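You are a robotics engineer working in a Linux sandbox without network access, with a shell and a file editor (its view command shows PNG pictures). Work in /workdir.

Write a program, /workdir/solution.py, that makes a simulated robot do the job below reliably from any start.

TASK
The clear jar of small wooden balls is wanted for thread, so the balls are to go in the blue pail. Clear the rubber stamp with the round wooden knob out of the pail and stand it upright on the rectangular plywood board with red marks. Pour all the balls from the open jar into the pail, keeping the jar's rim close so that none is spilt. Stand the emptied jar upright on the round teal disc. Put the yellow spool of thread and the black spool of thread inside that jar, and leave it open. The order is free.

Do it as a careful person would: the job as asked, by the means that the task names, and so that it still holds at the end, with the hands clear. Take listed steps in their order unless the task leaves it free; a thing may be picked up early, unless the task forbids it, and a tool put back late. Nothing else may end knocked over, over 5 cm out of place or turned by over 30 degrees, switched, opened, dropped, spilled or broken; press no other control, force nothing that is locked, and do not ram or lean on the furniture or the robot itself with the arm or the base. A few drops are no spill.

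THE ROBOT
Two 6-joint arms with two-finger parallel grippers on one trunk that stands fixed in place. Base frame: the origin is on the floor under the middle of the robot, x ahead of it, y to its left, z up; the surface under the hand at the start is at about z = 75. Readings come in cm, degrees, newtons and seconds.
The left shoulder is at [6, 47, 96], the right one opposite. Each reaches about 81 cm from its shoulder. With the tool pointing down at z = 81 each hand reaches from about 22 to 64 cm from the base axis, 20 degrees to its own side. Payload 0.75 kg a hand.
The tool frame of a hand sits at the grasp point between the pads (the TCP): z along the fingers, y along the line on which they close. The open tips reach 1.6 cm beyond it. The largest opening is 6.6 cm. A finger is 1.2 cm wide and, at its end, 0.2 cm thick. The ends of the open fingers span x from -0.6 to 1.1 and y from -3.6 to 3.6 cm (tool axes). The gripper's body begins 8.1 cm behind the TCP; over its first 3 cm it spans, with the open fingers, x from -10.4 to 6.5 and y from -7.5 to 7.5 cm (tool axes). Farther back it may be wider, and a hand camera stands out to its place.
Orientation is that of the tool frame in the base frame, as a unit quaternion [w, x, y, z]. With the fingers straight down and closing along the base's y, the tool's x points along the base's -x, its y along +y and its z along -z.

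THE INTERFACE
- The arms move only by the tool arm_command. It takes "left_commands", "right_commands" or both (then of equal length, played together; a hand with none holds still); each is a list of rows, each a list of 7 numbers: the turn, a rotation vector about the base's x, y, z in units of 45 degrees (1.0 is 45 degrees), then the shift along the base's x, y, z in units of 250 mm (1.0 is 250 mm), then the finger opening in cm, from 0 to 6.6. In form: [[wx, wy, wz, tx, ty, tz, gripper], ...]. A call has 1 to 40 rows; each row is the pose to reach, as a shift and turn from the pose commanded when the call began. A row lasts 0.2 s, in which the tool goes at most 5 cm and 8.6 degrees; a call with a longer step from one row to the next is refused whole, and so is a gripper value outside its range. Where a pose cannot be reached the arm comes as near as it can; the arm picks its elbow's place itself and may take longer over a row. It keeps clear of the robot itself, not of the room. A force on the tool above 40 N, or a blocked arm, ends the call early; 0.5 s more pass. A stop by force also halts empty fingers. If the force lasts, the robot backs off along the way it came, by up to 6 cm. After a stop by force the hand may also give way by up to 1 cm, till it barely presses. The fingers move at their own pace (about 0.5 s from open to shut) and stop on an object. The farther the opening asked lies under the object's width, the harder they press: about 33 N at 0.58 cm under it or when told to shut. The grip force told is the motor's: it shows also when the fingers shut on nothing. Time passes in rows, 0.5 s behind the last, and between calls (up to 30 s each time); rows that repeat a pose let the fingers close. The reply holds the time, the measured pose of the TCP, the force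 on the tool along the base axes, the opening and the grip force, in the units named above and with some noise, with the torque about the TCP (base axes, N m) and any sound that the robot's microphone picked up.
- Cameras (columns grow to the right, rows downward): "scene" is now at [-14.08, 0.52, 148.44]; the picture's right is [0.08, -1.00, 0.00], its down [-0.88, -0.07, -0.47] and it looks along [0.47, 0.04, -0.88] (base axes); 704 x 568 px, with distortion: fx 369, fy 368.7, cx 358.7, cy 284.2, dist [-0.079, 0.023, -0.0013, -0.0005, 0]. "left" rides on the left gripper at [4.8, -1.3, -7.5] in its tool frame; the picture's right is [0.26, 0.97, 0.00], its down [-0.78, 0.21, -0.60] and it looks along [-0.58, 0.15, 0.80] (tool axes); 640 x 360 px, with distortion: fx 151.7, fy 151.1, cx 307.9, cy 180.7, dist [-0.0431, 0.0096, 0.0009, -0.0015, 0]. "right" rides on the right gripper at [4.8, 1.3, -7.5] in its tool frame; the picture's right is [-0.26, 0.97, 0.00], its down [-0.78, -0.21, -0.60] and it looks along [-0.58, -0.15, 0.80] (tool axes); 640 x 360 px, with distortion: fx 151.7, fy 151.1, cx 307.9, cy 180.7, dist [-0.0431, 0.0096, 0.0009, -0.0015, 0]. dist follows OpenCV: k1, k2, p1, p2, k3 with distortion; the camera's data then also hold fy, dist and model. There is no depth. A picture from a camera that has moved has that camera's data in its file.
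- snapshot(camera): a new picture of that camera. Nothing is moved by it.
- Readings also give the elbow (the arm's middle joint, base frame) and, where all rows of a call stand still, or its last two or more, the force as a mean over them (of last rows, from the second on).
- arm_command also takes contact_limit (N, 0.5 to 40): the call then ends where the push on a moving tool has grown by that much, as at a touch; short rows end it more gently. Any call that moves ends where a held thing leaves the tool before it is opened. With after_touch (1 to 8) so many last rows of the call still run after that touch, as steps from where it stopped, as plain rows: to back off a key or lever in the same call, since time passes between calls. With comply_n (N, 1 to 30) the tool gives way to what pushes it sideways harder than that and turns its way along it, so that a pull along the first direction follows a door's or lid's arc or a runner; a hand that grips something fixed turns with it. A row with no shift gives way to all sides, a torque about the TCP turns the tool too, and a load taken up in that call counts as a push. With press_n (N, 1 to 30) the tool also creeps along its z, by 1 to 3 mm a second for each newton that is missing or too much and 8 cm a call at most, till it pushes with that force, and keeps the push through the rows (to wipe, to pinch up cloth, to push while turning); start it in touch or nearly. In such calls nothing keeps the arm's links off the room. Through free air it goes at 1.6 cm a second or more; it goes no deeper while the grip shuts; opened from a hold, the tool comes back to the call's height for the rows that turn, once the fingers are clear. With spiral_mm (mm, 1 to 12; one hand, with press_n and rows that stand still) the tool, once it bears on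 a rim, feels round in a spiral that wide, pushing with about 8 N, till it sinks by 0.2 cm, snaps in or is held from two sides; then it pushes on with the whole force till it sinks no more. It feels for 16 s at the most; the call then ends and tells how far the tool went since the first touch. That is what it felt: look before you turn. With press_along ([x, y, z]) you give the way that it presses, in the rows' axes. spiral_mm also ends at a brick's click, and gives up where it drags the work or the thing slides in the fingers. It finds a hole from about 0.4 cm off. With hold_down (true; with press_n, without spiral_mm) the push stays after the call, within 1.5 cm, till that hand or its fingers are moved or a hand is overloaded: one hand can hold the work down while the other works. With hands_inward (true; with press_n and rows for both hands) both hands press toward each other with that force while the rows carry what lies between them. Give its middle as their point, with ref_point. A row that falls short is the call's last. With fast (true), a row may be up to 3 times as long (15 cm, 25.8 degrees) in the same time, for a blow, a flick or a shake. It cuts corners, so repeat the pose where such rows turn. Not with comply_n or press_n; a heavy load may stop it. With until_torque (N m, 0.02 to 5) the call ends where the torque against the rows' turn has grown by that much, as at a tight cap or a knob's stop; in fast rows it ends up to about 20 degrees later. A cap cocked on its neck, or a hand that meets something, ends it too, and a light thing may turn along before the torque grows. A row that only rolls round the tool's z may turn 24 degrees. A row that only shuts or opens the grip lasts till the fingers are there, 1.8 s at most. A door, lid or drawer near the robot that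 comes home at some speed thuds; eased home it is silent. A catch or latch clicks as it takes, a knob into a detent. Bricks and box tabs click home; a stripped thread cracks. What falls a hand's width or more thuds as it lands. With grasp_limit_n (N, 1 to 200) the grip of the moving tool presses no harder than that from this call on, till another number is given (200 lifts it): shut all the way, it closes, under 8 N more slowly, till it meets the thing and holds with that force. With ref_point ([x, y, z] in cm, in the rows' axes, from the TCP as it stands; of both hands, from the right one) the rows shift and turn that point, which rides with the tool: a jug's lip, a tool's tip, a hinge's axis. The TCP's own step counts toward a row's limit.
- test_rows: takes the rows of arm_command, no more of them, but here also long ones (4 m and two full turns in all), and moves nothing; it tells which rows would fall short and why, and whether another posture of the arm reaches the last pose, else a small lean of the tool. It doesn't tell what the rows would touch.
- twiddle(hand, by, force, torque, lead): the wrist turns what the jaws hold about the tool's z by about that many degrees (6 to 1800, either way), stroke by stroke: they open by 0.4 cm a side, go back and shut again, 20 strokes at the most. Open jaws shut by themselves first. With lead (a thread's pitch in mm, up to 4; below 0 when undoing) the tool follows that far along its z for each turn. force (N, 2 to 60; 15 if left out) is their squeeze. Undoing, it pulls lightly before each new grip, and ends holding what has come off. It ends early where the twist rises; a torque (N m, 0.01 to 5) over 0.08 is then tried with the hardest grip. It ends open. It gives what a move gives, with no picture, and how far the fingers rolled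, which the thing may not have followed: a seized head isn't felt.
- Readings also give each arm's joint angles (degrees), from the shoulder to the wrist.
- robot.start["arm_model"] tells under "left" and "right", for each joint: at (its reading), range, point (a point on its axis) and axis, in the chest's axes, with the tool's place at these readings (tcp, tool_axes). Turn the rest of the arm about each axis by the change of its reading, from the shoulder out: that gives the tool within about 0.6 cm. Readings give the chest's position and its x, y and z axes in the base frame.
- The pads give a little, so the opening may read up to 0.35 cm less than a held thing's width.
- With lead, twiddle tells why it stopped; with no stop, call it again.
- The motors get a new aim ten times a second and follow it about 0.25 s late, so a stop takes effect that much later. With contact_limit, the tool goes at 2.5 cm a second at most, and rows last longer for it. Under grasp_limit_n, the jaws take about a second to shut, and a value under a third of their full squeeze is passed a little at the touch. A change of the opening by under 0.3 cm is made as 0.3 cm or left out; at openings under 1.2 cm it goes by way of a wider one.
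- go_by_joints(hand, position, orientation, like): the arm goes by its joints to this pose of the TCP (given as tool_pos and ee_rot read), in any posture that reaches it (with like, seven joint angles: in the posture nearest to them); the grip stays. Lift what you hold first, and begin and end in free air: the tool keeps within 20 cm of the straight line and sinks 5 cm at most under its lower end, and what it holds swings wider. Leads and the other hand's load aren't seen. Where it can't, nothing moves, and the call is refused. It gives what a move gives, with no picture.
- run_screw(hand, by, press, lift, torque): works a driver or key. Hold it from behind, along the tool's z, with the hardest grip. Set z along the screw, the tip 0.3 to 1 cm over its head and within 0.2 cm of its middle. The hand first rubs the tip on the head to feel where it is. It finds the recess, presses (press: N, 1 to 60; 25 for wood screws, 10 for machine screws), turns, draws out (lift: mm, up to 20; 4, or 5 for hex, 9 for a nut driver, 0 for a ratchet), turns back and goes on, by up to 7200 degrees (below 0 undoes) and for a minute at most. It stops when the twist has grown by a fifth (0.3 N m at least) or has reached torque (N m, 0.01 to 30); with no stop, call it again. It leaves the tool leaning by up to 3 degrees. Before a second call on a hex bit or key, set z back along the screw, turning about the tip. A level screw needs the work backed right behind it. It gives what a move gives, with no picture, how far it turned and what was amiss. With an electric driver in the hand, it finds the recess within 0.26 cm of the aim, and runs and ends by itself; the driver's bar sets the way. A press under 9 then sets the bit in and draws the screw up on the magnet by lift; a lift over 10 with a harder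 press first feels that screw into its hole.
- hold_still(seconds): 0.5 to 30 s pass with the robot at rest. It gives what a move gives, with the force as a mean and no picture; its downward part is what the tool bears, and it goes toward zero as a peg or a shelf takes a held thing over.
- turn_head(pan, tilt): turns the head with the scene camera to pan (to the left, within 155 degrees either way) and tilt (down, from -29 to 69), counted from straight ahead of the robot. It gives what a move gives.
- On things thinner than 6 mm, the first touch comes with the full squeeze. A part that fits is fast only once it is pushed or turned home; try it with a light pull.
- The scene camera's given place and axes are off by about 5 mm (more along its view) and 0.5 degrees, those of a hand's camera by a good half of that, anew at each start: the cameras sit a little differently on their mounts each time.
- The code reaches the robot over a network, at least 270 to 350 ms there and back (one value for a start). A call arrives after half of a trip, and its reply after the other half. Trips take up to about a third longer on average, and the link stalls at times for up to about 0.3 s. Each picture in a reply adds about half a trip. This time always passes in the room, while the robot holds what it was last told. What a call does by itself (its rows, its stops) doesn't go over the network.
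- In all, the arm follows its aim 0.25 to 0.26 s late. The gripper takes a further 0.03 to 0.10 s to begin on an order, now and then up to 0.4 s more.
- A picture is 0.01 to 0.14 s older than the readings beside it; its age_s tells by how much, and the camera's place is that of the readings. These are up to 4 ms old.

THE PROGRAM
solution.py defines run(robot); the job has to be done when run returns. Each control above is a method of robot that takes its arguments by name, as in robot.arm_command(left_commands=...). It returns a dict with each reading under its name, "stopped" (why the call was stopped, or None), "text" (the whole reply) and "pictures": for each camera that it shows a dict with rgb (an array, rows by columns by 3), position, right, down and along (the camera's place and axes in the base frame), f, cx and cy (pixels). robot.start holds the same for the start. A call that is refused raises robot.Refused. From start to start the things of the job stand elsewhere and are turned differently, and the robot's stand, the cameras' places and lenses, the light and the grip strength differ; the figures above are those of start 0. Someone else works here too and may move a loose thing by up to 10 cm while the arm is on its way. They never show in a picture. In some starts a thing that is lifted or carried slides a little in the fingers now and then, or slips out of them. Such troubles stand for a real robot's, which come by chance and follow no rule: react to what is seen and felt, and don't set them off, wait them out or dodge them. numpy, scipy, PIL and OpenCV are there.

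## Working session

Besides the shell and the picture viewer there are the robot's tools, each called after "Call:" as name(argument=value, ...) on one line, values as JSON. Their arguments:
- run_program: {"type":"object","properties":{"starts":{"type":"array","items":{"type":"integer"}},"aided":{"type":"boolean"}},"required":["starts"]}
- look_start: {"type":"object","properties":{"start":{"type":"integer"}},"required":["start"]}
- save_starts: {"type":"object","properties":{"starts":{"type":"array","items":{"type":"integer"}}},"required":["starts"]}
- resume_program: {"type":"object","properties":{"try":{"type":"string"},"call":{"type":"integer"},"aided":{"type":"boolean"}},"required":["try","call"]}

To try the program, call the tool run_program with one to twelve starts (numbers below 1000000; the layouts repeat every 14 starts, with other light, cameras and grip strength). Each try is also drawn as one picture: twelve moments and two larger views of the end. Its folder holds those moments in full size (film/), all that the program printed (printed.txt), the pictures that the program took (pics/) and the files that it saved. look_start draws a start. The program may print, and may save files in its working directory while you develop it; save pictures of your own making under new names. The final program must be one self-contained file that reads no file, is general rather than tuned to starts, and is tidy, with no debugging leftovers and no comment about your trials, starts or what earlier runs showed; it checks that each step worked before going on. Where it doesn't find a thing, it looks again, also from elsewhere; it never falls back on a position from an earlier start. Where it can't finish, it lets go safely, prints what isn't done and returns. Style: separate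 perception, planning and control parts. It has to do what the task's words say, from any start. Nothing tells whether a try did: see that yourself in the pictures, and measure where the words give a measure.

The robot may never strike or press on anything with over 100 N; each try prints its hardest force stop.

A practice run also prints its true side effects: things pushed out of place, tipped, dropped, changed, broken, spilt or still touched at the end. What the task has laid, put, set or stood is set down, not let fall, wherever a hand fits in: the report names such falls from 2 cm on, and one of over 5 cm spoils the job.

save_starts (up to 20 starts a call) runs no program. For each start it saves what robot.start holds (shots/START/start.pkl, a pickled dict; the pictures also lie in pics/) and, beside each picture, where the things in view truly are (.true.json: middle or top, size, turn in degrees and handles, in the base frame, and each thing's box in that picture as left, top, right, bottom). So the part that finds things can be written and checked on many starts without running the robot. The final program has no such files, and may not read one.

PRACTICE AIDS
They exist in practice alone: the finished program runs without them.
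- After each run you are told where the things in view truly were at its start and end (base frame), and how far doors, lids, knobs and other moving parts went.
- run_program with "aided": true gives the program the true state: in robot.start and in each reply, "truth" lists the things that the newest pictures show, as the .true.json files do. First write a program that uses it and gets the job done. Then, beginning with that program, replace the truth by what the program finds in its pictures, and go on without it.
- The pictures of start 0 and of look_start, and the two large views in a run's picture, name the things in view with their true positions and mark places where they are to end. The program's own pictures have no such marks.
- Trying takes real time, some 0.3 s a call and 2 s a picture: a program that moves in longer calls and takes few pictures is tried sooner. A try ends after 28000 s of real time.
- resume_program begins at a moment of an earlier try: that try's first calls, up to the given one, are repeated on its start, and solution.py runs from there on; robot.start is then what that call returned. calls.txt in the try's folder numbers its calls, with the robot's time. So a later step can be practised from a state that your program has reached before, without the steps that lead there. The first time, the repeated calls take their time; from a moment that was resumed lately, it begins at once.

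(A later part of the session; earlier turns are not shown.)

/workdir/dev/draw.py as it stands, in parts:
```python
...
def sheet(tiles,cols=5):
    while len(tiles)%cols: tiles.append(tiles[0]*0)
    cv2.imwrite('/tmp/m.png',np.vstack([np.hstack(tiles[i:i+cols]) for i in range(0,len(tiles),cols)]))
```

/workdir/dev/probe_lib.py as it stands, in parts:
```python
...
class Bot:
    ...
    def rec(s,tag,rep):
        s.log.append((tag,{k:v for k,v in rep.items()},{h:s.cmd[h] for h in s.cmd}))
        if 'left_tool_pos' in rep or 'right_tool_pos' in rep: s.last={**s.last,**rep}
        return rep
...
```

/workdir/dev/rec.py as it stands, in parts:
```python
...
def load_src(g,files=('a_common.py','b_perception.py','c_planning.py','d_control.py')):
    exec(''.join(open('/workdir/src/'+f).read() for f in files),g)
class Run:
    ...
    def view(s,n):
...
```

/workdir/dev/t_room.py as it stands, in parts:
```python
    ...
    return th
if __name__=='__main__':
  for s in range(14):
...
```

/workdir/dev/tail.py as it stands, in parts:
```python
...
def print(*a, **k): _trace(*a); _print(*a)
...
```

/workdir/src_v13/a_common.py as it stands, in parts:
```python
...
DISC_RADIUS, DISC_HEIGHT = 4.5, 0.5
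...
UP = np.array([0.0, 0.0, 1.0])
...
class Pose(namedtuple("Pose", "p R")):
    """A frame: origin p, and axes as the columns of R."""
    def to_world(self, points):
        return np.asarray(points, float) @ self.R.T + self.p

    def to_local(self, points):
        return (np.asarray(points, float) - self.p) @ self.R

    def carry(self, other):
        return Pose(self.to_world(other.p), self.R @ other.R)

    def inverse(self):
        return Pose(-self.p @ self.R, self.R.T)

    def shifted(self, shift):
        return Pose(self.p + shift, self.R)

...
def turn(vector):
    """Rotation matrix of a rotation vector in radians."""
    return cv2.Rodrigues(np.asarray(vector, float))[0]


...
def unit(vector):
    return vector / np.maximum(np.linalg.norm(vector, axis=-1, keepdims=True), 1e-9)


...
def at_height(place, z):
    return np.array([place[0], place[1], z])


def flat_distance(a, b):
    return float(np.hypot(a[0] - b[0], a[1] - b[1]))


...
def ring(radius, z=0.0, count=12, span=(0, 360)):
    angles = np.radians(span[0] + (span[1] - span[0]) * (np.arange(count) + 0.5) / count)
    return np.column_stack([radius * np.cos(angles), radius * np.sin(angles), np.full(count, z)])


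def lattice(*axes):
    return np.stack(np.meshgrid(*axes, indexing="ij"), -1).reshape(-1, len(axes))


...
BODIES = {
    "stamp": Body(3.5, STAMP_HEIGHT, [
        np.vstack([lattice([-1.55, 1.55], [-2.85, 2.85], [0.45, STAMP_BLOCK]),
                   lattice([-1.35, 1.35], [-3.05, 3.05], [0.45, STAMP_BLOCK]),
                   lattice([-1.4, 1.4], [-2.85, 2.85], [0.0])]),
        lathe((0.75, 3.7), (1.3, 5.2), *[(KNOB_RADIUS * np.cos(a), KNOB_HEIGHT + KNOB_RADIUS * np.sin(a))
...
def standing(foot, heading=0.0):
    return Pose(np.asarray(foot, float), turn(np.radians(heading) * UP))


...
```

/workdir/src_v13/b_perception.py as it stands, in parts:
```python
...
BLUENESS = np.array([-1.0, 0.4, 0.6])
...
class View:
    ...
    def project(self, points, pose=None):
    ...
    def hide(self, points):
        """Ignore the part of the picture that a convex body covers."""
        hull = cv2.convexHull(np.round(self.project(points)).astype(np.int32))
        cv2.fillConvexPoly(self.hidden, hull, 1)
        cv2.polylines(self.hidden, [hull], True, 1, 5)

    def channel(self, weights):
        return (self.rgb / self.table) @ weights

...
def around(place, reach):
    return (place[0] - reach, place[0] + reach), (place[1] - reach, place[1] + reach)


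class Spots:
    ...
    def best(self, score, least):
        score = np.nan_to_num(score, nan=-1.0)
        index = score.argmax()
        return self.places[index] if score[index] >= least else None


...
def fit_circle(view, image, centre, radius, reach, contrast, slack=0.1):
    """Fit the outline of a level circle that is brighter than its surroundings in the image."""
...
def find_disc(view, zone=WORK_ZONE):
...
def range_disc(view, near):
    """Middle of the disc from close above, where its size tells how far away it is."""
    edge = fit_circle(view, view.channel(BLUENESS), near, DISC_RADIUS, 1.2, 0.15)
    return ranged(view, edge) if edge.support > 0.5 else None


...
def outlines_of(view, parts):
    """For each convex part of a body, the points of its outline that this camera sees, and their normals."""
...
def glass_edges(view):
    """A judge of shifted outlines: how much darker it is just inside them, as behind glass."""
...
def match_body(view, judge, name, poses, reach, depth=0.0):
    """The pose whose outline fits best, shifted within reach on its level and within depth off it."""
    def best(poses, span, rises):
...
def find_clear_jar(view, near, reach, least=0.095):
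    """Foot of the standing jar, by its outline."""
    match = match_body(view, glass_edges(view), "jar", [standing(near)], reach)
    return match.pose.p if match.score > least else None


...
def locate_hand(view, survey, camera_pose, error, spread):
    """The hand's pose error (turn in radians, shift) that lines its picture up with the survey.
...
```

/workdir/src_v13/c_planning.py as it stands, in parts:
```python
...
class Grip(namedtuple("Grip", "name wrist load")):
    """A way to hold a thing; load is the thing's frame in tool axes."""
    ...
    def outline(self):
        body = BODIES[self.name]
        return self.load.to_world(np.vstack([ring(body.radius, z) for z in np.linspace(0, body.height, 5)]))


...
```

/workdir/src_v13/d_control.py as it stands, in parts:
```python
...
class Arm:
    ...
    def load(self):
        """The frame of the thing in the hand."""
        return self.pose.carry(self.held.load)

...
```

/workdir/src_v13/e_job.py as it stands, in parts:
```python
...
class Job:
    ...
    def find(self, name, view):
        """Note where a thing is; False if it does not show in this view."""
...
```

```bash
cd /workdir && sed -n 1,90p runs/022_start62/trace.txt | cut -c1-190
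```

```text
#1 t1  r turn_head -> [ 25.51 -13.76 116.65] F[ -6. -11. -12.] w6.59
#2 t5 look_around/park/travel l 14 rows d[ 3.12 35.99 -4.62] g6.6 -> [ 30.14  47.22 112.44] F[11. -2. 10.] w6.59
#3 t8 look_around/park/travel r 13 rows d[  4.48 -33.26  -4.66] g6.6 -> [ 30.33 -47.11 112.26] F[12.  2.  9.] w6.59
#4 work/look_around/head_view snapshot scene
   . find_pail [36.56 17.57 75.  ]
   . fit_board [36.5 35.7 75.6]
   . find_disc [ 44.79 -10.01  75.5 ]
   . match_body jar (0.16, array([ 49.55, -22.43,  75.  ]), (0, 0))
   . find_full_jar [ 49.55 -22.43  75.  ]
   . find_spool yellow [ 30.73 -10.23  75.  ]
   . find_spool black [ 38.51 -22.76  75.  ]
#5 t14 clear_stamp/seek_stamp/look_down l 13 rows d[  5.97 -27.42 -10.36] g6.6 -> [ 35.84  20.   102.58] F[ 2. -0.  6.] w6.59
#6 seek_stamp/look_down/look snapshot left
   . located [-1.46 -1.41 -4.24] [ 0.58  0.12 -0.18] matches None 
   . find_rim [36.68 17.89 91.91]
   . match_body stamp (0.78, array([36.86, 17.55, 74.8 ]), (0, 0))
   . match_body stamp (0.407, array([32.  , 16.89, 76.15]), (90, 0))
   . match_body stamp (0.476, array([40.97, 20.85, 80.16]), (109, 90))
   . match_body stamp (0.474, array([40.61, 16.91, 77.7 ]), (40, 0))
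   . match_body stamp (0.451, array([37.94, 12.59, 77.1 ]), (52, 0))
   . match_body stamp (0.466, array([37.12, 11.49, 75.26]), (64, 0))
   . match_body stamp (0.399, array([39.18, 22.36, 77.8 ]), (76, 0))
   . match_body stamp (0.426, array([31.36, 17.14, 79.27]), (60, 90))
   . match_body stamp (0.396, array([32.45, 14.02, 79.13]), (80, 90))
#7 t25 clear_stamp/take/settle l 7 rows d[  0.57  -2.69 -11.41] g5.4 -> [36.1  17.69 90.58] F[-10.  10.  -0.] w5.41
#8 t26 clear_stamp/take/settle l 1 rows d[ 0.27 -0.38  0.45] g5.4 -> [36.27 17.3  90.67] F[-9.  8. -2.] w5.41
#9 clear_stamp/take/look snapshot left
   . match_body stamp (0.774, array([36.94, 18.  , 76.  ]), (0, 0))
#10 t28 clear_stamp/take/settle l 3 rows d[ 0.18  0.54 -4.9 ] g5.4 -> [36.71 17.24 86.57] F[ 3. -3.  7.] w5.41
#11 t29 clear_stamp/take/settle l 1 rows d[-0.26  0.51 -0.74] g5.4 -> [36.54 17.73 85.76] F[ 2. -3.  5.] w5.41
#12 clear_stamp/take/look snapshot left
   . match_body stamp (0.724, array([36.77, 17.79, 75.  ]), (0, 0))
#13 t31 clear_stamp/take/settle l 2 rows d[-0.24 -0.17 -3.47] g5.4 -> [36.47 17.74 82.36] F[ 4. -2.  5.] w5.41
#14 t32 clear_stamp/take/settle l 1 rows d[-0.19 -0.2  -0.13] g5.4 -> [36.23 17.6  82.09] F[ 3. -2.  8.] w5.41
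#15 t33 take/grasp/set_opening l 2 rows d[0. 0. 0.] g0.0 -> [36.19 17.6  82.02] F[-0.  1.  6.] w3.01
#16 t35 clear_stamp/take/withdraw l 4 rows d[0.   0.   6.67] g0.0 -> [35.64 18.04 86.82] F[ -1.   2. -10.] w3.01
#17 t39 clear_stamp/stand_stamp/travel l 14 rows d[ 0.34 17.54  6.4 ] g0.0 -> [36.38 34.89 95.44] F[ 2. -2.  6.] w3.01
#18 clear_stamp/stand_stamp/look snapshot left
   . located [-2.08 -1.37 -3.98] [0.77 0.15 0.02] matches None 
#19 stand_stamp/check_unmoved/head_view snapshot scene
   . fit_board [36.5 35.7 75.6]
#20 t42 set_down/sink/settle l 5 rows d[-0.55  0.63 -8.62] g0.0 -> [35.88 35.55 86.82] F[ 2. -1.  7.] w3.01
#21 t43 stand_stamp/set_down/sink l 2 rows d[-0.09 -0.01 -1.91] g0.0 -> [35.8  35.62 84.92] F[ 4. -1.  7.] w3.01
#22 t44 stand_stamp/set_down/sink l 1 rows d[-0.01 -0.08 -0.35] g0.0 -> [35.82 35.61 84.45] F[3. 0. 6.] w3.01
#23 t46 stand_stamp/set_down/sink l 1 rows d[-0.03 -0.07 -0.35] g0.0 -> [35.84 35.56 84.16] F[ 2. -0.  7.] w3.01
#24 t46 stand_stamp/set_down/sink l 1 rows d[-0.05 -0.02 -0.35] g0.0 -> [35.76 35.48 83.72] F[ 2. -1.  6.] w3.01
#25 t48 stand_stamp/set_down/sink l 1 rows d[ 0.03  0.06 -0.35] g0.0 -> [35.72 35.44 83.41] F[ 2. -2.  7.] w3.01
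#26 t48 stand_stamp/set_down/sink l 1 rows d[ 0.07  0.1  -0.35] g0.0 -> [35.77 35.55 83.07] F[ 2. -2.  7.] w3.01
#27 t50 stand_stamp/set_down/sink l 1 rows d[ 0.02 -0.01 -0.35] g0.0 -> [35.84 35.61 82.67] F[ 0. -1.  7.] w3.01
#28 t51 stand_stamp/set_down/sink l 1 rows d[-0.05 -0.07 -0.35] g0.0 -> [35.7  35.66 82.31] F[-2.  2. 10.] w3.01
#29 t52 stand_stamp/set_down/sink l 1 rows d[ 0.09 -0.12 -0.35] g0.0 -> [35.89 35.65 82.19] F[-6.  6. 13.] w3.01
#30 t53 stand_stamp/set_down/sink l 1 rows d[-0.1  -0.11 -0.35] g0.0 -> [35.95 35.54 81.73] F[-4.  3.  8.] w2.82
#31 t54 stand_stamp/set_down/sink l 1 rows d[-0.16  0.   -0.35] g0.0 -> [35.98 35.5  81.62] F[ 4.  2. 13.] w2.75
#32 t55 stand_stamp/set_down/sink l 1 rows d[-0.19  0.04 -0.35] g0.0 -> [35.98 35.46 81.41] F[ 5.  1. 14.] w2.69
#33 t56 stand_stamp/set_down/sink l 1 rows d[-0.19  0.08 -0.35] g0.0 -> [35.89 35.43 81.18] F[ 0.  2. 15.] w2.66
#34 t57 stand_stamp/set_down/sink l 1 rows d[-0.1   0.11 -0.35] g0.0 -> [35.95 35.45 81.11] F[ 5.  1. 21.] w2.62
#35 t58 set_down/sink/check_hold r hold_still -> [ 30.09 -47.14 112.24] F[ 2.  0. -0.] w6.59
Setback: the stamp has slid in the fingers.
#36 t63 lay_down/put_back/travel l 17 rows d[  0.25 -17.89   9.58] g0.0 -> [35.43 17.73 89.78] F[ 2. -2.  6.] w2.53
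#37 t64 set_down/sink/settle l 2 rows d[ 0.57 -0.16 -1.67] g0.0 -> [35.9  17.43 88.02] F[ 1. -2.  7.] w2.53
#38 t65 put_back/set_down/sink l 1 rows d[ 0.1   0.14 -1.71] g0.0 -> [35.98 17.54 86.31] F[ 1. -3.  6.] w2.53
#39 t66 put_back/set_down/sink l 1 rows d[ 0.02  0.03 -0.35] g0.0 -> [36.01 17.56 85.95] F[ 1. -3.  6.] w2.53
#40 t67 put_back/set_down/sink l 1 rows d[-0.01  0.01 -0.35] g0.0 -> [35.96 17.65 85.64] F[ 2. -4.  6.] w2.53
#41 t68 put_back/set_down/sink l 1 rows d[ 0.04 -0.08 -0.35] g0.0 -> [36.07 17.72 85.2 ] F[-0.  0.  6.] w2.53
#42 t69 put_back/set_down/sink l 1 rows d[-0.07 -0.15 -0.35] g0.0 -> [36.07 17.55 84.9 ] F[ 3. -2.  6.] w2.53
#43 t70 put_back/set_down/sink l 1 rows d[-0.07  0.02 -0.35] g0.0 -> [35.98 17.54 84.57] F[ 3. -2.  6.] w2.53
#44 t71 put_back/set_down/sink l 1 rows d[ 0.02  0.03 -0.35] g0.0 -> [35.9  17.61 84.14] F[-3.  3.  4.] w2.53
#45 t72 put_back/set_down/sink l 1 rows d[ 0.1  -0.04 -0.35] g0.0 -> [36.   17.54 83.84] F[ 1. -2.  6.] w2.53
#46 t73 put_back/set_down/sink l 1 rows d[ 0.    0.03 -0.35] g0.0 -> [36.06 17.47 83.53] F[ 2. -2.  8.] w2.53
#47 t74 put_back/set_down/sink l 1 rows d[-0.06  0.1  -0.35] g0.0 -> [36.04 17.64 83.1 ] F[-2.  2.  2.] w2.53
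#48 t75 put_back/set_down/sink l 1 rows d[-0.04 -0.07 -0.35] g0.0 -> [35.97 17.57 82.8 ] F[ 2. -2.  6.] w2.53
#49 t76 put_back/set_down/sink l 1 rows d[ 0.03 -0.   -0.35] g0.0 -> [35.96 17.57 82.47] F[ 3. -4.  6.] w2.53
#50 t77 put_back/set_down/sink l 1 rows d[ 0.04 -0.   -0.35] g0.0 -> [35.92 17.64 82.03] F[-2.  1.  4.] w2.53
#51 t78 put_back/set_down/sink l 1 rows d[ 0.08 -0.07 -0.35] g0.0 -> [36.06 17.46 81.83] F[ 2. -3.  6.] w2.53
#52 t79 put_back/set_down/sink l 1 rows d[-0.06  0.11 -0.35] g0.0 -> [36.04 17.62 81.44] F[ 1. -1.  5.] w2.53
#53 t80 put_back/set_down/sink l 1 rows d[-0.04 -0.05 -0.35] g0.0 -> [35.98 17.67 81.02] F[ 1. -0.  5.] w2.53
#54 t81 put_back/set_down/sink l 1 rows d[ 0.02 -0.1  -0.35] g0.0 -> [35.96 17.64 80.68] F[-2.  3.  6.] w2.53
#55 t82 put_back/set_down/sink l 1 rows d[ 0.04 -0.07 -0.35] g0.0 -> [36.14 17.46 80.49] F[ 2. -0.  7.] w2.53
#56 t83 put_back/set_down/sink l 1 rows d[-0.14  0.11 -0.18] g0.0 -> [36.17 17.41 80.45] F[ 4. -3.  9.] w2.53
#57 t84 put_back/set_down/sink l 1 rows d[-0.17  0.16 -0.14] g0.0 -> [36.04 17.37 80.39] F[-2.  0.  7.] w2.53
Setback: the stamp finds nothing to stand on.
#58 t86 set_down/sink/settle l 5 rows d[-0.04  0.2   7.72] g0.0 -> [35.18 18.26 85.79] F[ -2.   1. -10.] w2.5
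#59 t87 set_down/sink/settle l 2 rows d[ 0.82 -0.69  2.32] g0.0 -> [36.09 17.54 88.09] F[ -1.   0. -10.] w2.5
#60 t89 put_back/set_down/sink l 2 rows d[-0.09  0.03 -1.78] g0.0 -> [36.44 17.32 87.62] F[ 8. -8.  1.] w2.5
#61 t90 put_back/set_down/sink l 1 rows d[-0.44  0.25 -0.35] g0.0 -> [36.09 17.49 87.52] F[ 2. -3.  0.] w2.5
#62 t91 put_back/set_down/sink l 1 rows d[-0.09  0.08 -0.35] g0.0 -> [35.9  17.48 87.39] F[1. 0. 3.] w2.5
#63 t92 put_back/set_down/sink l 1 rows d[ 0.1   0.09 -0.35] g0.0 -> [35.83 17.59 87.1 ] F[-5.  4.  3.] w2.5
#64 t93 put_back/set_down/sink l 1 rows d[ 0.17 -0.02 -0.35] g0.0 -> [35.83 17.7  86.65] F[-7.  6.  3.] w2.5
#65 t94 put_back/set_down/sink l 1 rows d[ 0.17 -0.13 -0.35] g0.0 -> [36.21 17.49 86.44] F[-1.  1.  4.] w2.5
#66 t95 put_back/set_down/sink l 1 rows d[-0.21  0.08 -0.35] g0.0 -> [36.2  17.46 86.2 ] F[ 2. -0.  5.] w2.5
```

```bash
cd /workdir && grep -v 'sink' runs/022_start64/trace.txt | sed -n '/take_jar/,$p' | sed '/stow/,$d' | cut -c1-190
```

```text
#40 t81 empty_jar/take_jar/bend_wrist r go_by_joints -> [ 44.06 -47.04 102.03] F[3. 1. 9.] w6.6
#41 t84 empty_jar/take_jar/travel r 15 rows d[ -1.41  13.55 -14.32] g6.6 -> [ 42.78 -33.35  87.62] F[4. 0. 7.] w6.6
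#42 empty_jar/take_jar/look snapshot right
   . located [0. 0. 0.] [0. 0. 0.] matches None FAILED
   . match_body jar (0.144, array([ 50.15, -31.06,  75.  ]), (0, 0))
#43 t87 empty_jar/take_jar/settle r 4 rows d[ 3.5  -1.55 -4.35] g6.6 -> [ 45.63 -34.85  82.9 ] F[-11.   1.   8.] w6.6
#44 t88 empty_jar/take_jar/settle r 1 rows d[ 0.6  -0.04  0.31] g6.6 -> [ 46.17 -34.88  83.1 ] F[-11.   2.   9.] w6.6
#45 empty_jar/take_jar/look snapshot right
   . match_body jar (0.159, array([ 50.27, -30.69,  75.  ]), (0, 0))
#46 t90 empty_jar/take_jar/settle r 3 rows d[ 2.2   2.27 -1.53] g6.6 -> [ 48.43 -32.88  81.72] F[-11.  -2.   7.] w6.6
#47 t91 empty_jar/take_jar/settle r 1 rows d[-0.1   0.3  -0.11] g6.6 -> [ 48.47 -32.62  81.69] F[-11.  -3.   7.] w6.6
#48 empty_jar/take_jar/look snapshot right
   . match_body jar (0.166, array([ 50.33, -30.56,  75.  ]), (0, 0))
#49 t93 empty_jar/take_jar/settle r 1 rows d[ 0.71  0.84 -0.72] g6.6 -> [ 49.06 -31.76  80.82] F[-12.  -3.   7.] w6.6
#50 t94 empty_jar/take_jar/settle r 1 rows d[0.08 0.03 0.19] g6.6 -> [ 49.15 -31.52  80.87] F[-12.  -1.   7.] w6.6
#51 t96 empty_jar/take_jar/settle r 1 rows d[-0.01 -0.21  0.14] g6.6 -> [ 49.26 -31.78  80.89] F[-7.  1.  4.] w6.6
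#52 t97 empty_jar/take_jar/settle r 1 rows d[-0.12  0.05  0.12] g6.6 -> [ 49.37 -31.75  81.03] F[6. 1. 1.] w6.6
#53 t98 empty_jar/take_jar/settle r 1 rows d[-0.23  0.02 -0.02] g6.6 -> [ 49.14 -31.8   80.98] F[ 8.  2. -0.] w6.6
#54 t99 empty_jar/take_jar/settle r 2 rows d[ 1.61  1.65 -1.27] g6.6 -> [ 50.3  -30.39  79.97] F[-12.  -3.   7.] w6.6
#55 t100 empty_jar/take_jar/settle r 1 rows d[ 0.45  0.24 -0.26] g6.6 -> [ 50.84 -30.1   79.74] F[-11.  -4.   8.] w6.6
#56 t102 take_jar/grasp/set_opening r 2 rows d[0. 0. 0.] g0.0 -> [ 50.92 -30.1   79.7 ] F[-9. -2.  8.] w5.37
#57 t104 empty_jar/take_jar/withdraw r 3 rows d[0. 0. 5.] g0.0 -> [ 51.   -29.94  83.35] F[ 12.   1. -12.] w5.37
#58 t108 empty_jar/pour/travel r 19 rows d[-8.15 40.06 17.71] g0.0 -> [ 43.12  10.07 101.7 ] F[ -9. -20.   2.] w5.36
#59 t113 work/empty_jar/pour r 19 rows d[-3.36  0.81 -3.12] g0.0 -> [39.39 10.89 98.55] F[ -9. -21.  -1.] w5.36
#60 empty_jar/pour/look snapshot right
   . find_rim [42.25  6.92 91.98]
#61 t116 empty_jar/pour/tip_out r 6 rows d[ 2.35 -2.29 -1.25] g0.0 -> [41.94  8.85 95.5 ] F[ 7. 21. -3.] w5.36
#62 t122 empty_jar/pour/tip_out r 21 rows d[-2.22 -3.64  3.6 ] g0.0 -> [ 40.18   5.13 100.03] F[ 8. 14. -2.] w5.36
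#63 t124 empty_jar/pour/tip_out r 6 rows d[ 0.32  0.51 -0.62] g0.0 -> [39.95  5.51 97.77] F[ -2.  -2. -10.] w5.36
#64 pour/tip_out/look snapshot right
   . ball_area 0.0
#65 t127 empty_jar/pour/tip_out r 8 rows d[1.85 3.1  1.59] g0.0 -> [ 41.88   8.48 102.09] F[ -9. -21.  -2.] w5.36
#66 t132 work/empty_jar/pour r 22 rows d[0.19 1.97 0.85] g0.0 -> [ 42.14  10.96 103.42] F[0. 1. 5.] w5.36
#67 t133 work/empty_jar/pour r 3 rows d[ 0.71 -0.84 -0.38] g0.0 -> [ 42.84  10.03 103.09] F[2. 4. 6.] w5.36
#68 t137 empty_jar/stand_jar/travel r 15 rows d[  1.81 -25.99 -16.41] g0.0 -> [ 44.88 -16.35  87.02] F[ 2. -2.  4.] w5.36
#69 empty_jar/stand_jar/look snapshot right
   . located [0. 0. 0.] [0.   0.   0.02] matches None FAILED
   . find_disc [ 48.43 -10.8   75.5 ]
#70 stand_jar/check_unmoved/head_view snapshot scene
   . find_disc [45.43 -8.94 75.5 ]
#71 t140 work/empty_jar/stand_jar r 3 rows d[ 2.18  7.26 -1.28] g0.0 -> [46.39 -9.49 85.34] F[-14.  -8.   4.] w5.36
#83 t154 stand_jar/set_down/unload r 1 rows d[0.  0.  0.4] g0.0 -> [47.12 -9.   80.51] F[-1. -1.  6.] w5.36
#84 t156 stand_jar/set_down/set_opening r 2 rows d[0. 0. 0.] g6.6 -> [47.11 -8.98 80.53] F[-2. -1.  2.] w6.57
#85 t157 stand_jar/set_down/withdraw r 4 rows d[-0.38 -3.47  5.46] g6.6 -> [ 46.4  -12.5   83.69] F[ 14.   9. -10.] w6.57
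#86 t162 look_around/park/travel r 22 rows d[ -2.4  -34.5   18.29] g6.6 -> [ 44.71 -46.9  103.61] F[11.  0.  1.] w6.57
#87 work/look_around/head_view snapshot scene
   . find_pail [41.34  8.57 75.  ]
   . fit_board [43.1 36.7 75.6]
   . find_disc [45.45 -8.88 75.5 ]
   . match_body jar (0.115, array([44.59, -7.81, 75.5 ]), (0, 0))
   . thread_area yellow 0.0
   . thread_area black 0.0
   . find_spool yellow [ 37.57 -22.94  75.  ]
   . find_spool black [36.52 -5.62 75.  ]
```

```bash
cd /workdir && cat dev/rec.py; cat dev/fake.py; for d in runs/0*; do [ -f $d/log.pkl ] && grep -q 'stand_jar/look' $d/trace.txt 2>/dev/null && echo -n "$(basename $d) "; done
```

```text
import pickle,glob,os,re,sys,json
import numpy as np
def load_src(g,files=('a_common.py','b_perception.py','c_planning.py','d_control.py')):
    exec(''.join(open('/workdir/src/'+f).read() for f in files),g)
class Run:
    def __init__(s,path,g):
        s.g=g; s.path=path; s.d=pickle.load(open(path+'/log.pkl','rb'))
        files=sorted(f for f in glob.glob(path+'/pics/*.png') if not os.path.basename(f).startswith('000'))
        snaps=[i+1 for i,l in enumerate(s.d['log']) if l[0]=='snapshot']
        s.files=dict(zip(snaps,files)); s.views={v['n']:v for v in s.d['views']}
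    def caller(s,n): return s.d['log'][n-1][3]
    def view(s,n):
        import cv2
        g=s.g; name,kw,rep,c=s.d['log'][n-1]; pic=dict(rep['pictures'][kw['camera']]); pic['rgb']=cv2.imread(s.files[n])[...,::-1].copy()
        v=g['View'](pic); v.file=s.files[n]
        if n in s.views:
            r=s.views[n]; v.pose=g['Pose'](*r['pose']); v.tool=g['Pose'](*r['tool']); v.table=r['table']; v.width=r['width']; v.held=r['held']; v.error=r['error']
            v.hidden=np.unpackbits(r['hidden']).reshape(v.hidden.shape)
        else: v.table=g['table_colour'](v)
        return v
    def find(s,pat): return [n for n in s.files if re.search(pat,s.caller(n))]
def plain_view(g,png):
    import cv2
    pic=json.load(open(png[:-4]+'.json')); pic['rgb']=cv2.imread(png)[...,::-1].copy()
    v=g['View'](pic); v.table=g['table_colour'](v); return v
import sys; sys.path.insert(0,'/workdir/dev')
from rec import *
class Fake:
    def __init__(s,g,hand,error=None):
        s.g=g; s.hand=hand; s.error=np.zeros(6) if error is None else error
        s.mount=g['Pose'](np.array([4.8,1.3 if hand=='right' else -1.3,-7.5]),np.eye(3))
    def as_read(s,pose): return s.g['Pose'](pose.p-s.error[3:],s.g['turn'](s.error[:3]).T@pose.R)
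    def parking(s,wrist): return s.g['Arm'].parking(s,wrist)
009_start3 009_start5 009_start6 009_start7 010_start10 010_start12 010_start13 010_start15 010_start16 010_start17 010_start20 010_start21 012_start11 012_start18 012_start8 013_start0 015_start22 015_start23 015_start24 015_start25 015_start26 015_start27 015_start28 015_start29 015_start30 015_start31 015_start32 015_start33 016_start34 016_start36 016_start37 016_start38 016_start39 016_start40 016_start41 016_start42 016_start43 016_start44 016_start46 020_start45 020_start47 020_start48 020_start49 020_start50 020_start51 020_start52 020_start53 020_start54 020_start55 020_start56 020_start57 022_start61 022_start64 
```

```bash
cd /workdir && cat > /tmp/t6.py <<'EOF'
import sys; sys.path.insert(0,'/workdir/dev')
from fake import *
load_src(globals())
from multiprocessing import Pool
def read_pose(rep):
    w,x,y,z=rep['right_ee_rot']; return Pose(np.array(rep['right_tool_pos']),Rotation.from_quat([x,y,z,w]).as_matrix())
def corr(p,e): return Pose(p.p+e[3:],turn(e[:3])@p.R)
def held_fit(v,load):
    j=glass_edges(v); best=(0,None); jar=v.tool.carry(load); mid=jar.to_world(4*UP)
    for a in range(-9,10,3):
      for b in (-3,0,3):
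        R=turn(np.radians(a)*v.tool.R[:,1])@turn(np.radians(b)*np.cross(v.tool.R[:,1],jar.R[:,2]))@jar.R
        pose=Pose(mid-4*R[:,2],R)
        sh=lattice(np.arange(-1.8,1.9,.15),np.arange(-.45,.5,.15),np.arange(-1.8,1.9,.15))@jar.R.T
        (pts,nor),=outlines_of(v,[pose.to_world(BODIES['jar'].parts[0])])
        s=np.nan_to_num(j(pts[::2],nor[::2],sh))
        if s.max()>best[0]: best=(s.max(),pose.shifted(sh[s.argmax()]),a,b)
    return best
def one(path):
  try:
    r=Run(path,globals()); log=r.d['log']
    n=r.find('stand_jar/look')[0]; v=r.view(n); load=Pose(*v.held[2])
    s,jar,a,b=held_fit(v,load); tl=v.tool.inverse().carry(jar)
    dload=load.to_local(tl.p)
    # release
    k=next(i for i in range(n,len(log)) if 'set_down/set_opening' in log[i][3]); rel=corr(read_pose(log[k][2]),v.error)
    put=rel.carry(tl).p
    m=next(x for x in r.find('look_around/head_view') if x>k); hv=r.view(m); disc=find_disc(hv); hj=find_clear_jar(hv,disc,5.0)
    true=put-(hj-disc); fw=unit(v.tool.R[:,2]*[1,1,0]); B=np.array([fw,np.cross(UP,fw),UP])
    plane=find_disc(v,around(disc,5)); rng=None if plane is None else range_disc(v,plane)
    prev=max(x for x in r.views if x<n and r.views[x]['hand']=='right'); ok=(np.abs(r.views[prev]['error']-v.error)>1e-9).any()
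    f=lambda p:'      None       ' if p is None else '%5.1f %5.1f %5.1f'%tuple(B@(p-true))
    out=f"{path[-11:]} {'loc' if ok else '---'} end {flat_distance(hj,disc):.1f} | load {s:.2f} {dload[0]:5.1f} {dload[1]:5.1f} {dload[2]:5.1f} {a:2d} | survey {f(disc)} plane {f(plane)} ranged {f(rng)}"
    # take
    g=max(i for i in range(n) if 'take_jar/grasp' in log[i][3]); ns=[x for x in r.find('take_jar/look') if x<g][-3:]
    w=r.view(ns[-1]); tj=corr(read_pose(log[g][2]),w.error).carry(tl).p; fw=unit(w.tool.R[:,2]*[1,1,0]); B=np.array([fw,np.cross(UP,fw),UP]); true=tj
    for x in ns[-2:]:
        w=r.view(x); near=at_height(tj,75)
        p0=match_body(w,glass_edges(w),'jar',[standing(near)],2.5); p1=match_body(w,glass_edges(w),'jar',[standing(p0.pose.p)],0.5,1.6)
        out+=f" | {f(p0.pose.p)} > {f(p1.pose.p)}"
    return out
  except Exception as e: return path[-11:]+' '+repr(e)
with Pool(2) as p:
    for o in p.imap(one,[d for k in ('022','020','016','015') for d in sorted(glob.glob(f'/workdir/runs/{k}_start*'))]): print(o,flush=True)
EOF
timeout 570 python3 /tmp/t6.py
```

```text
022_start61 loc end 0.3 | load 0.19  -0.1   0.0   0.5 -3 | survey   0.7   0.2   0.4 plane   0.3  -0.1   0.4 ranged   0.2  -0.0   0.5 |   0.5  -0.1  -0.5 >  -0.3   0.1  -0.3 |   0.1  -0.1  -0.5 >  -0.5  -0.0  -0.3
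022_start62 IndexError('list index out of range')
022_start64 --- end 1.3 | load 0.14   0.6  -0.1  -0.1 -9 | survey   1.0   2.7  -0.3 plane  -0.6  -0.5  -0.3 ranged  -1.2  -0.3   0.2 |  -0.8   0.1   0.1 >  -0.5  -0.0  -0.1 |  -0.6   0.2   0.1 >  -0.6   0.2   0.1
020_start45 loc end 0.1 | load 0.18  -0.2   0.0   0.2  3 | survey   0.6   0.3   0.4 plane   0.2  -0.0   0.4 ranged   0.2  -0.0   0.3 |   0.2   0.0  -0.2 >   0.5   0.1  -0.4 |   0.2   0.1  -0.2 >   0.2   0.1  -0.2
020_start47 loc end 1.6 | load 0.17  -1.4   0.0   0.6  0 | survey   0.2  -0.2   0.6 plane  -0.1  -0.4   0.6 ranged   0.5  -0.5   0.2 |   0.9   0.1  -0.6 >   0.7   0.1  -0.4 |   1.4  -0.1  -0.6 >   1.3   0.0  -0.6
020_start48 --- end 1.6 | load 0.16  -0.1   0.0   0.8 -3 | survey  -0.5  -1.4   0.1 plane  -2.0  -0.6   0.1 ranged       None        |   0.0  -0.1  -0.8 >  -0.3  -0.1  -0.6 |   0.1   0.0  -0.8 >   0.1   0.0  -0.8
020_start49 loc end 0.2 | load 0.15  -0.1  -0.1   0.5 -3 | survey   0.1   0.1  -0.5 plane  -0.1  -0.1  -0.5 ranged  -0.3  -0.1  -0.4 |   0.1   0.0  -0.5 >  -0.3   0.1  -0.3 |   0.2   0.0  -0.5 >   0.2   0.0  -0.5
020_start50 --- end 0.7 | load 0.17   0.1  -0.1  -0.1  3 | survey  -0.5   1.1  -0.8 plane   1.6   0.2  -0.8 ranged  -0.2   0.4   0.4 |  -0.1   0.3   0.1 >   0.1   0.3  -0.1 |  -0.0   0.2   0.1 >   0.3   0.1  -0.1
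020_start51 --- end 0.1 | load 0.17  -0.0   0.2  -0.1  0 | survey   0.2   0.1   0.4 plane  -0.4  -0.3   0.4 ranged   0.1  -0.3   0.0 |   0.2  -0.2   0.1 >   0.3  -0.3  -0.1 |  -0.1  -0.3   0.1 >   0.3  -0.3  -0.1
020_start52 loc end 0.8 | load 0.17  -0.6  -0.2   0.5  0 | survey  -0.3   0.5   0.1 plane  -0.6   0.2   0.1 ranged  -0.4   0.2  -0.1 |   0.8   0.3  -0.5 >   0.6   0.4  -0.3 |   0.6   0.3  -0.5 >   0.3   0.3  -0.3
020_start53 --- end 1.0 | load 0.17  -1.4   0.0   1.5  0 | survey   0.2  -1.1  -0.6 plane   0.5   0.7  -0.6 ranged       None        |   1.6   0.2  -1.5 >   1.6   0.2  -1.5 |  -2.3   1.6  -1.5 >  -2.5   1.5  -1.3
020_start54 loc end 0.6 | load 0.19  -0.2  -0.0   0.4  0 | survey  -0.4   0.2  -0.1 plane  -0.7  -0.0  -0.1 ranged  -0.4  -0.0  -0.4 |   0.4   0.0  -0.5 >   0.2   0.1  -0.3 |   0.2   0.0  -0.5 >   0.2   0.0  -0.5
020_start55 loc end 0.6 | load 0.16  -0.0   0.1   0.6  0 | survey   0.3  -0.9   0.6 plane  -0.1  -0.4   0.6 ranged   0.2  -0.4   0.4 |   0.4  -0.3  -0.6 >   0.1  -0.3  -0.4 |  -0.0  -0.1  -0.6 >  -0.1  -0.1  -0.6
020_start56 loc end 0.2 | load 0.14   0.4  -0.2   0.2 -6 | survey  -0.4   0.3  -0.1 plane  -0.8   0.1  -0.1 ranged  -0.7   0.1  -0.2 |  -0.5   0.1  -0.2 >  -0.1   0.1  -0.4 |  -0.4   0.2  -0.2 >  -0.3   0.1  -0.4
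020_start57 loc end 0.5 | load 0.17   0.0  -0.0   0.0  0 | survey  -0.2   0.1   0.8 plane  -0.7  -0.3   0.8 ranged  -0.1  -0.4   0.3 |  -0.2   0.1   0.0 >   0.1   0.1  -0.2 |   0.0   0.1   0.0 >   0.0   0.1   0.0
016_start34 StopIteration()
016_start35 IndexError('list index out of range')
016_start36 StopIteration()
016_start37 StopIteration()
016_start38 StopIteration()
016_start39 StopIteration()
016_start40 StopIteration()
016_start41 StopIteration()
016_start42 StopIteration()
016_start43 StopIteration()
016_start44 StopIteration()
016_start46 StopIteration()
015_start22 StopIteration()
015_start23 StopIteration()
015_start24 StopIteration()
015_start25 StopIteration()
015_start26 StopIteration()
015_start27 StopIteration()
015_start28 StopIteration()
015_start29 StopIteration()
015_start30 StopIteration()
015_start31 StopIteration()
015_start32 StopIteration()
015_start33 StopIteration()
```

```bash
cd /workdir && cat > /tmp/t7.py <<'EOF'
exec(open('/tmp/t6.py').read().split('def one')[0])
def relocate(v,survey,prior,change,hide=True):
    read=Pose(v.tool.p-v.error[3:],turn(v.error[:3]).T@v.tool.R); mount=v.tool.inverse().carry(v.pose)
    if v.held and hide: v.hide(v.tool.to_world(Grip(v.held[0],v.held[1],Pose(*v.held[2])).outline()))
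    spread=np.repeat([np.radians(min(0.5+change/24,4.0)),min(0.15+change/120,0.9)],3)
    e=locate_hand(v,survey,lambda e:corr(read,e).carry(mount),prior,spread)
    return e,read,mount
fe=lambda e:'            failed             ' if e is None else '%4.1f %4.1f %4.1f / %4.1f %4.1f %4.1f'%(*np.degrees(e[:3]),*e[3:])
def one(path):
  try:
    r=Run(path,globals()); log=r.d['log']
    n=r.find('stand_jar/look')[0]; survey=r.view(max(x for x in r.find('look_around/head_view') if x<n)); disc=find_disc(survey)
    t=[x for x in r.find('take_jar/look') if x<n][-3]; a=[x for x in r.find('pour/look') if x<n][-1]; b=[x for x in r.find('tip_out/look') if x<n][-1]
    out=path[-11:]
    et,*_=relocate(r.view(t),survey,np.zeros(6),90)
    ea,*_=relocate(r.view(a),survey,np.zeros(6),90)
    eb,*_=relocate(r.view(b),survey,np.zeros(6),90)
    es,*_=relocate(r.view(n),survey,np.zeros(6),90,False)
    pr=eb if eb is not None else ea
    es2=et2=None
    if pr is not None:
        es2,*_=relocate(r.view(n),survey,pr,60,False); et2,*_=relocate(r.view(t),survey,pr,60,False)
    return f"{out} take {fe(et)} | 100 {fe(ea)} | 165 {fe(eb)} | stand {fe(es)} | stand2 {fe(es2)} | take2 {fe(et2)}"
  except Exception as e: return path[-11:]+' '+repr(e)
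if __name__=='__main__':
  with Pool(2) as p:
    for o in p.imap(one,[d for k in ('022','020') for d in sorted(glob.glob(f'/workdir/runs/{k}_start*'))]): print(o,flush=True)
EOF
timeout 570 python3 /tmp/t7.py
```

```text
022_start61 take -2.5 -1.9  4.6 /  0.3  0.8  0.8 | 100 -2.5 -4.5  2.4 /  0.1  0.2  0.0 | 165             failed              | stand             failed              | stand2 -1.6 -1.6  6.3 / -0.6  0.1 -0.5 | take2 -2.5 -2.4  4.7 /  0.3  0.7  0.6
022_start62 IndexError('list index out of range')
022_start64 take             failed              | 100  0.7 -0.1 -0.7 / -0.7  0.8  0.4 | 165             failed              | stand             failed              | stand2             failed              | take2  2.0  0.3  2.8 / -1.5  2.0 -0.1
020_start45 take  1.9  0.6  1.1 / -0.1  0.2  0.5 | 100 -0.1  0.4 -1.2 / -0.1 -0.2  0.1 | 165             failed              | stand  2.7  0.2  1.4 / -0.5  0.2  0.4 | stand2  2.0  0.9  1.0 / -0.4  0.2  0.6 | take2             failed             
020_start47 take -2.9 -2.3  4.5 /  0.8  1.6  0.7 | 100 -3.0 -4.5  2.1 /  0.6  0.9  0.1 | 165             failed              | stand             failed              | stand2 -2.6 -1.4  6.6 / -0.2  1.0 -0.5 | take2 -2.7 -2.5  4.6 /  0.7  1.5  0.7
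020_start48 take -1.7 -1.3 -4.0 /  0.7 -0.2  0.1 | 100  2.6 -0.8  0.8 /  0.4  0.9  1.0 | 165             failed              | stand             failed              | stand2             failed              | take2             failed             
020_start49 take -0.4  1.0  0.3 /  0.3  0.3  0.0 | 100  0.7 -1.0  0.9 /  0.7  0.0  0.7 | 165             failed              | stand  0.2 -0.4  1.2 /  0.2  0.1 -0.4 | stand2 -0.5  1.1  1.6 /  0.2 -0.0  0.1 | take2 -0.2  1.1  0.8 /  0.4  0.0  0.1
020_start50 take  1.8  0.6  2.3 / -1.0  1.8 -0.1 | 100  0.4 -0.1 -1.4 / -0.3  1.2  0.7 | 165             failed              | stand             failed              | stand2             failed              | take2  2.1  1.1  2.3 / -0.9  1.7  0.1
020_start51 take  3.1  1.8 -1.4 /  0.5 -0.3 -0.0 | 100  2.0  1.2 -2.7 /  0.4  0.2 -0.5 | 165             failed              | stand  1.9  1.6 -2.0 /  0.2  0.4  0.0 | stand2  2.0  1.7 -2.0 /  0.2  0.5 -0.0 | take2  3.0  1.5 -1.8 /  0.3 -0.1 -0.1
020_start52 take  3.2 -0.3 -0.3 / -0.3  0.4  0.4 | 100  2.5  1.1 -1.4 / -0.2  0.6  0.6 | 165             failed              | stand  1.1  1.4 -0.2 / -0.2  0.4 -0.1 | stand2  1.1  1.3 -0.2 / -0.2  0.4 -0.2 | take2  3.2 -0.2 -0.4 / -0.3  0.4  0.4
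020_start53 take -3.2  2.8 -0.9 / -0.2  0.6  0.3 | 100             failed              | 165             failed              | stand             failed              | stand2             failed              | take2             failed             
020_start54 take  0.3  2.1 -0.2 /  0.6 -0.3 -0.2 | 100  1.6  0.4  1.2 /  0.6  0.6 -0.1 | 165             failed              | stand             failed              | stand2             failed              | take2 -0.0  1.9 -0.6 /  0.7 -0.1 -0.4
020_start55 take  3.2  2.6 -5.9 /  0.3 -0.9  0.2 | 100  3.8  2.9 -2.7 /  1.1 -0.5 -0.7 | 165             failed              | stand  3.7  2.6 -4.5 /  0.9 -1.0 -0.4 | stand2  3.2  2.7 -5.0 /  1.2 -0.7 -0.6 | take2  3.5  2.1 -5.1 /  0.9 -1.5 -0.3
020_start56 take  0.3  0.2  0.7 /  0.8 -0.1 -0.0 | 100  0.0 -1.0  0.3 /  0.5  0.4  0.2 | 165             failed              | stand -0.3 -0.5  0.6 /  0.5  0.3 -0.2 | stand2 -1.2 -0.3  0.0 /  0.4  0.7 -0.1 | take2  0.1  0.3  0.4 /  0.8  0.1  0.0
020_start57 take  4.3  4.1 -2.5 / -0.3 -0.4  0.5 | 100  3.6  2.8 -4.7 /  0.1 -0.7 -0.3 | 165             failed              | stand             failed              | stand2  1.2  5.5 -2.0 / -0.3 -0.6  0.4 | take2  4.8  3.9 -2.3 / -0.2 -0.6  0.3
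```

```bash
cd /workdir && cat > /tmp/t8.py <<'EOF'
exec(open('/tmp/t6.py').read().split('def one')[0])
tiles=[]
for path in ['020_start48','020_start53','020_start50','022_start64','020_start47','020_start56']:
    r=Run('/workdir/runs/'+path,globals()); n=r.find('stand_jar/look')[0]; v=r.view(n)
    survey=r.view(max(x for x in r.find('look_around/head_view') if x<n)); disc=find_disc(survey)
    plane=find_disc(v,around(disc,5)); edge=fit_circle(v,v.channel(BLUENESS),plane,DISC_RADIUS,1.2,0.15); print(path,disc,plane,edge)
    im=cv2.resize(v.rgb[...,::-1].astype(np.uint8),None,fx=2,fy=2)
    for c,rad,col in ((disc,4.5,(0,0,255)),(plane,4.5,(0,255,0)),(edge.centre,4.5*edge.scale,(255,0,255))):
        for p in v.project(c+ring(rad,count=40)): cv2.circle(im,tuple(int(k) for k in p*2+0.5),2,col,-1)
    tiles.append(im[:560,200:1000])
cv2.imwrite('/tmp/m.png',np.vstack([np.hstack(tiles[:2]),np.hstack(tiles[2:4]),np.hstack(tiles[4:])]))
EOF
python3 /tmp/t8.py
```

```text
020_start48 [ 45.12374755 -10.07388405  75.5       ] [ 44.43212354 -11.68645229  75.5       ] Circle(centre=array([ 44.46265658, -11.47818747,  75.5       ]), scale=np.float64(0.9434701678726848), support=np.float64(0.4722222222222222))
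020_start53 [48.22434693 -3.58429278 75.5       ] [46.44486666 -3.8475476  75.5       ] Circle(centre=array([46.44861696, -3.99788792, 75.5       ]), scale=np.float64(1.0548200679241824), support=np.float64(0.4722222222222222))
020_start50 [46.18008064 -9.33181483 75.5       ] [47.28115591 -7.37707742 75.5       ] Circle(centre=array([47.32762889, -7.24274665, 75.5       ]), scale=np.float64(1.115047667709783), support=np.float64(0.8055555555555556))
022_start64 [45.42922245 -8.94640379 75.5       ] [ 48.42676797 -10.80303172  75.5       ] Circle(centre=array([ 48.42581827, -10.80494298,  75.5       ]), scale=np.float64(1.0385521744722341), support=np.float64(1.0))
020_start47 [52.0106717 -9.8684818 75.5      ] [ 52.01769315 -10.27561984  75.5       ] Circle(centre=array([ 52.01678436, -10.27551555,  75.5       ]), scale=np.float64(0.9625618479639575), support=np.float64(1.0))
020_start56 [ 41.15155303 -14.89756895  75.5       ] [ 41.19939697 -15.33700585  75.5       ] Circle(centre=array([ 41.1992315 , -15.33769563,  75.5       ]), scale=np.float64(0.9944769528718383), support=np.float64(1.0))
```

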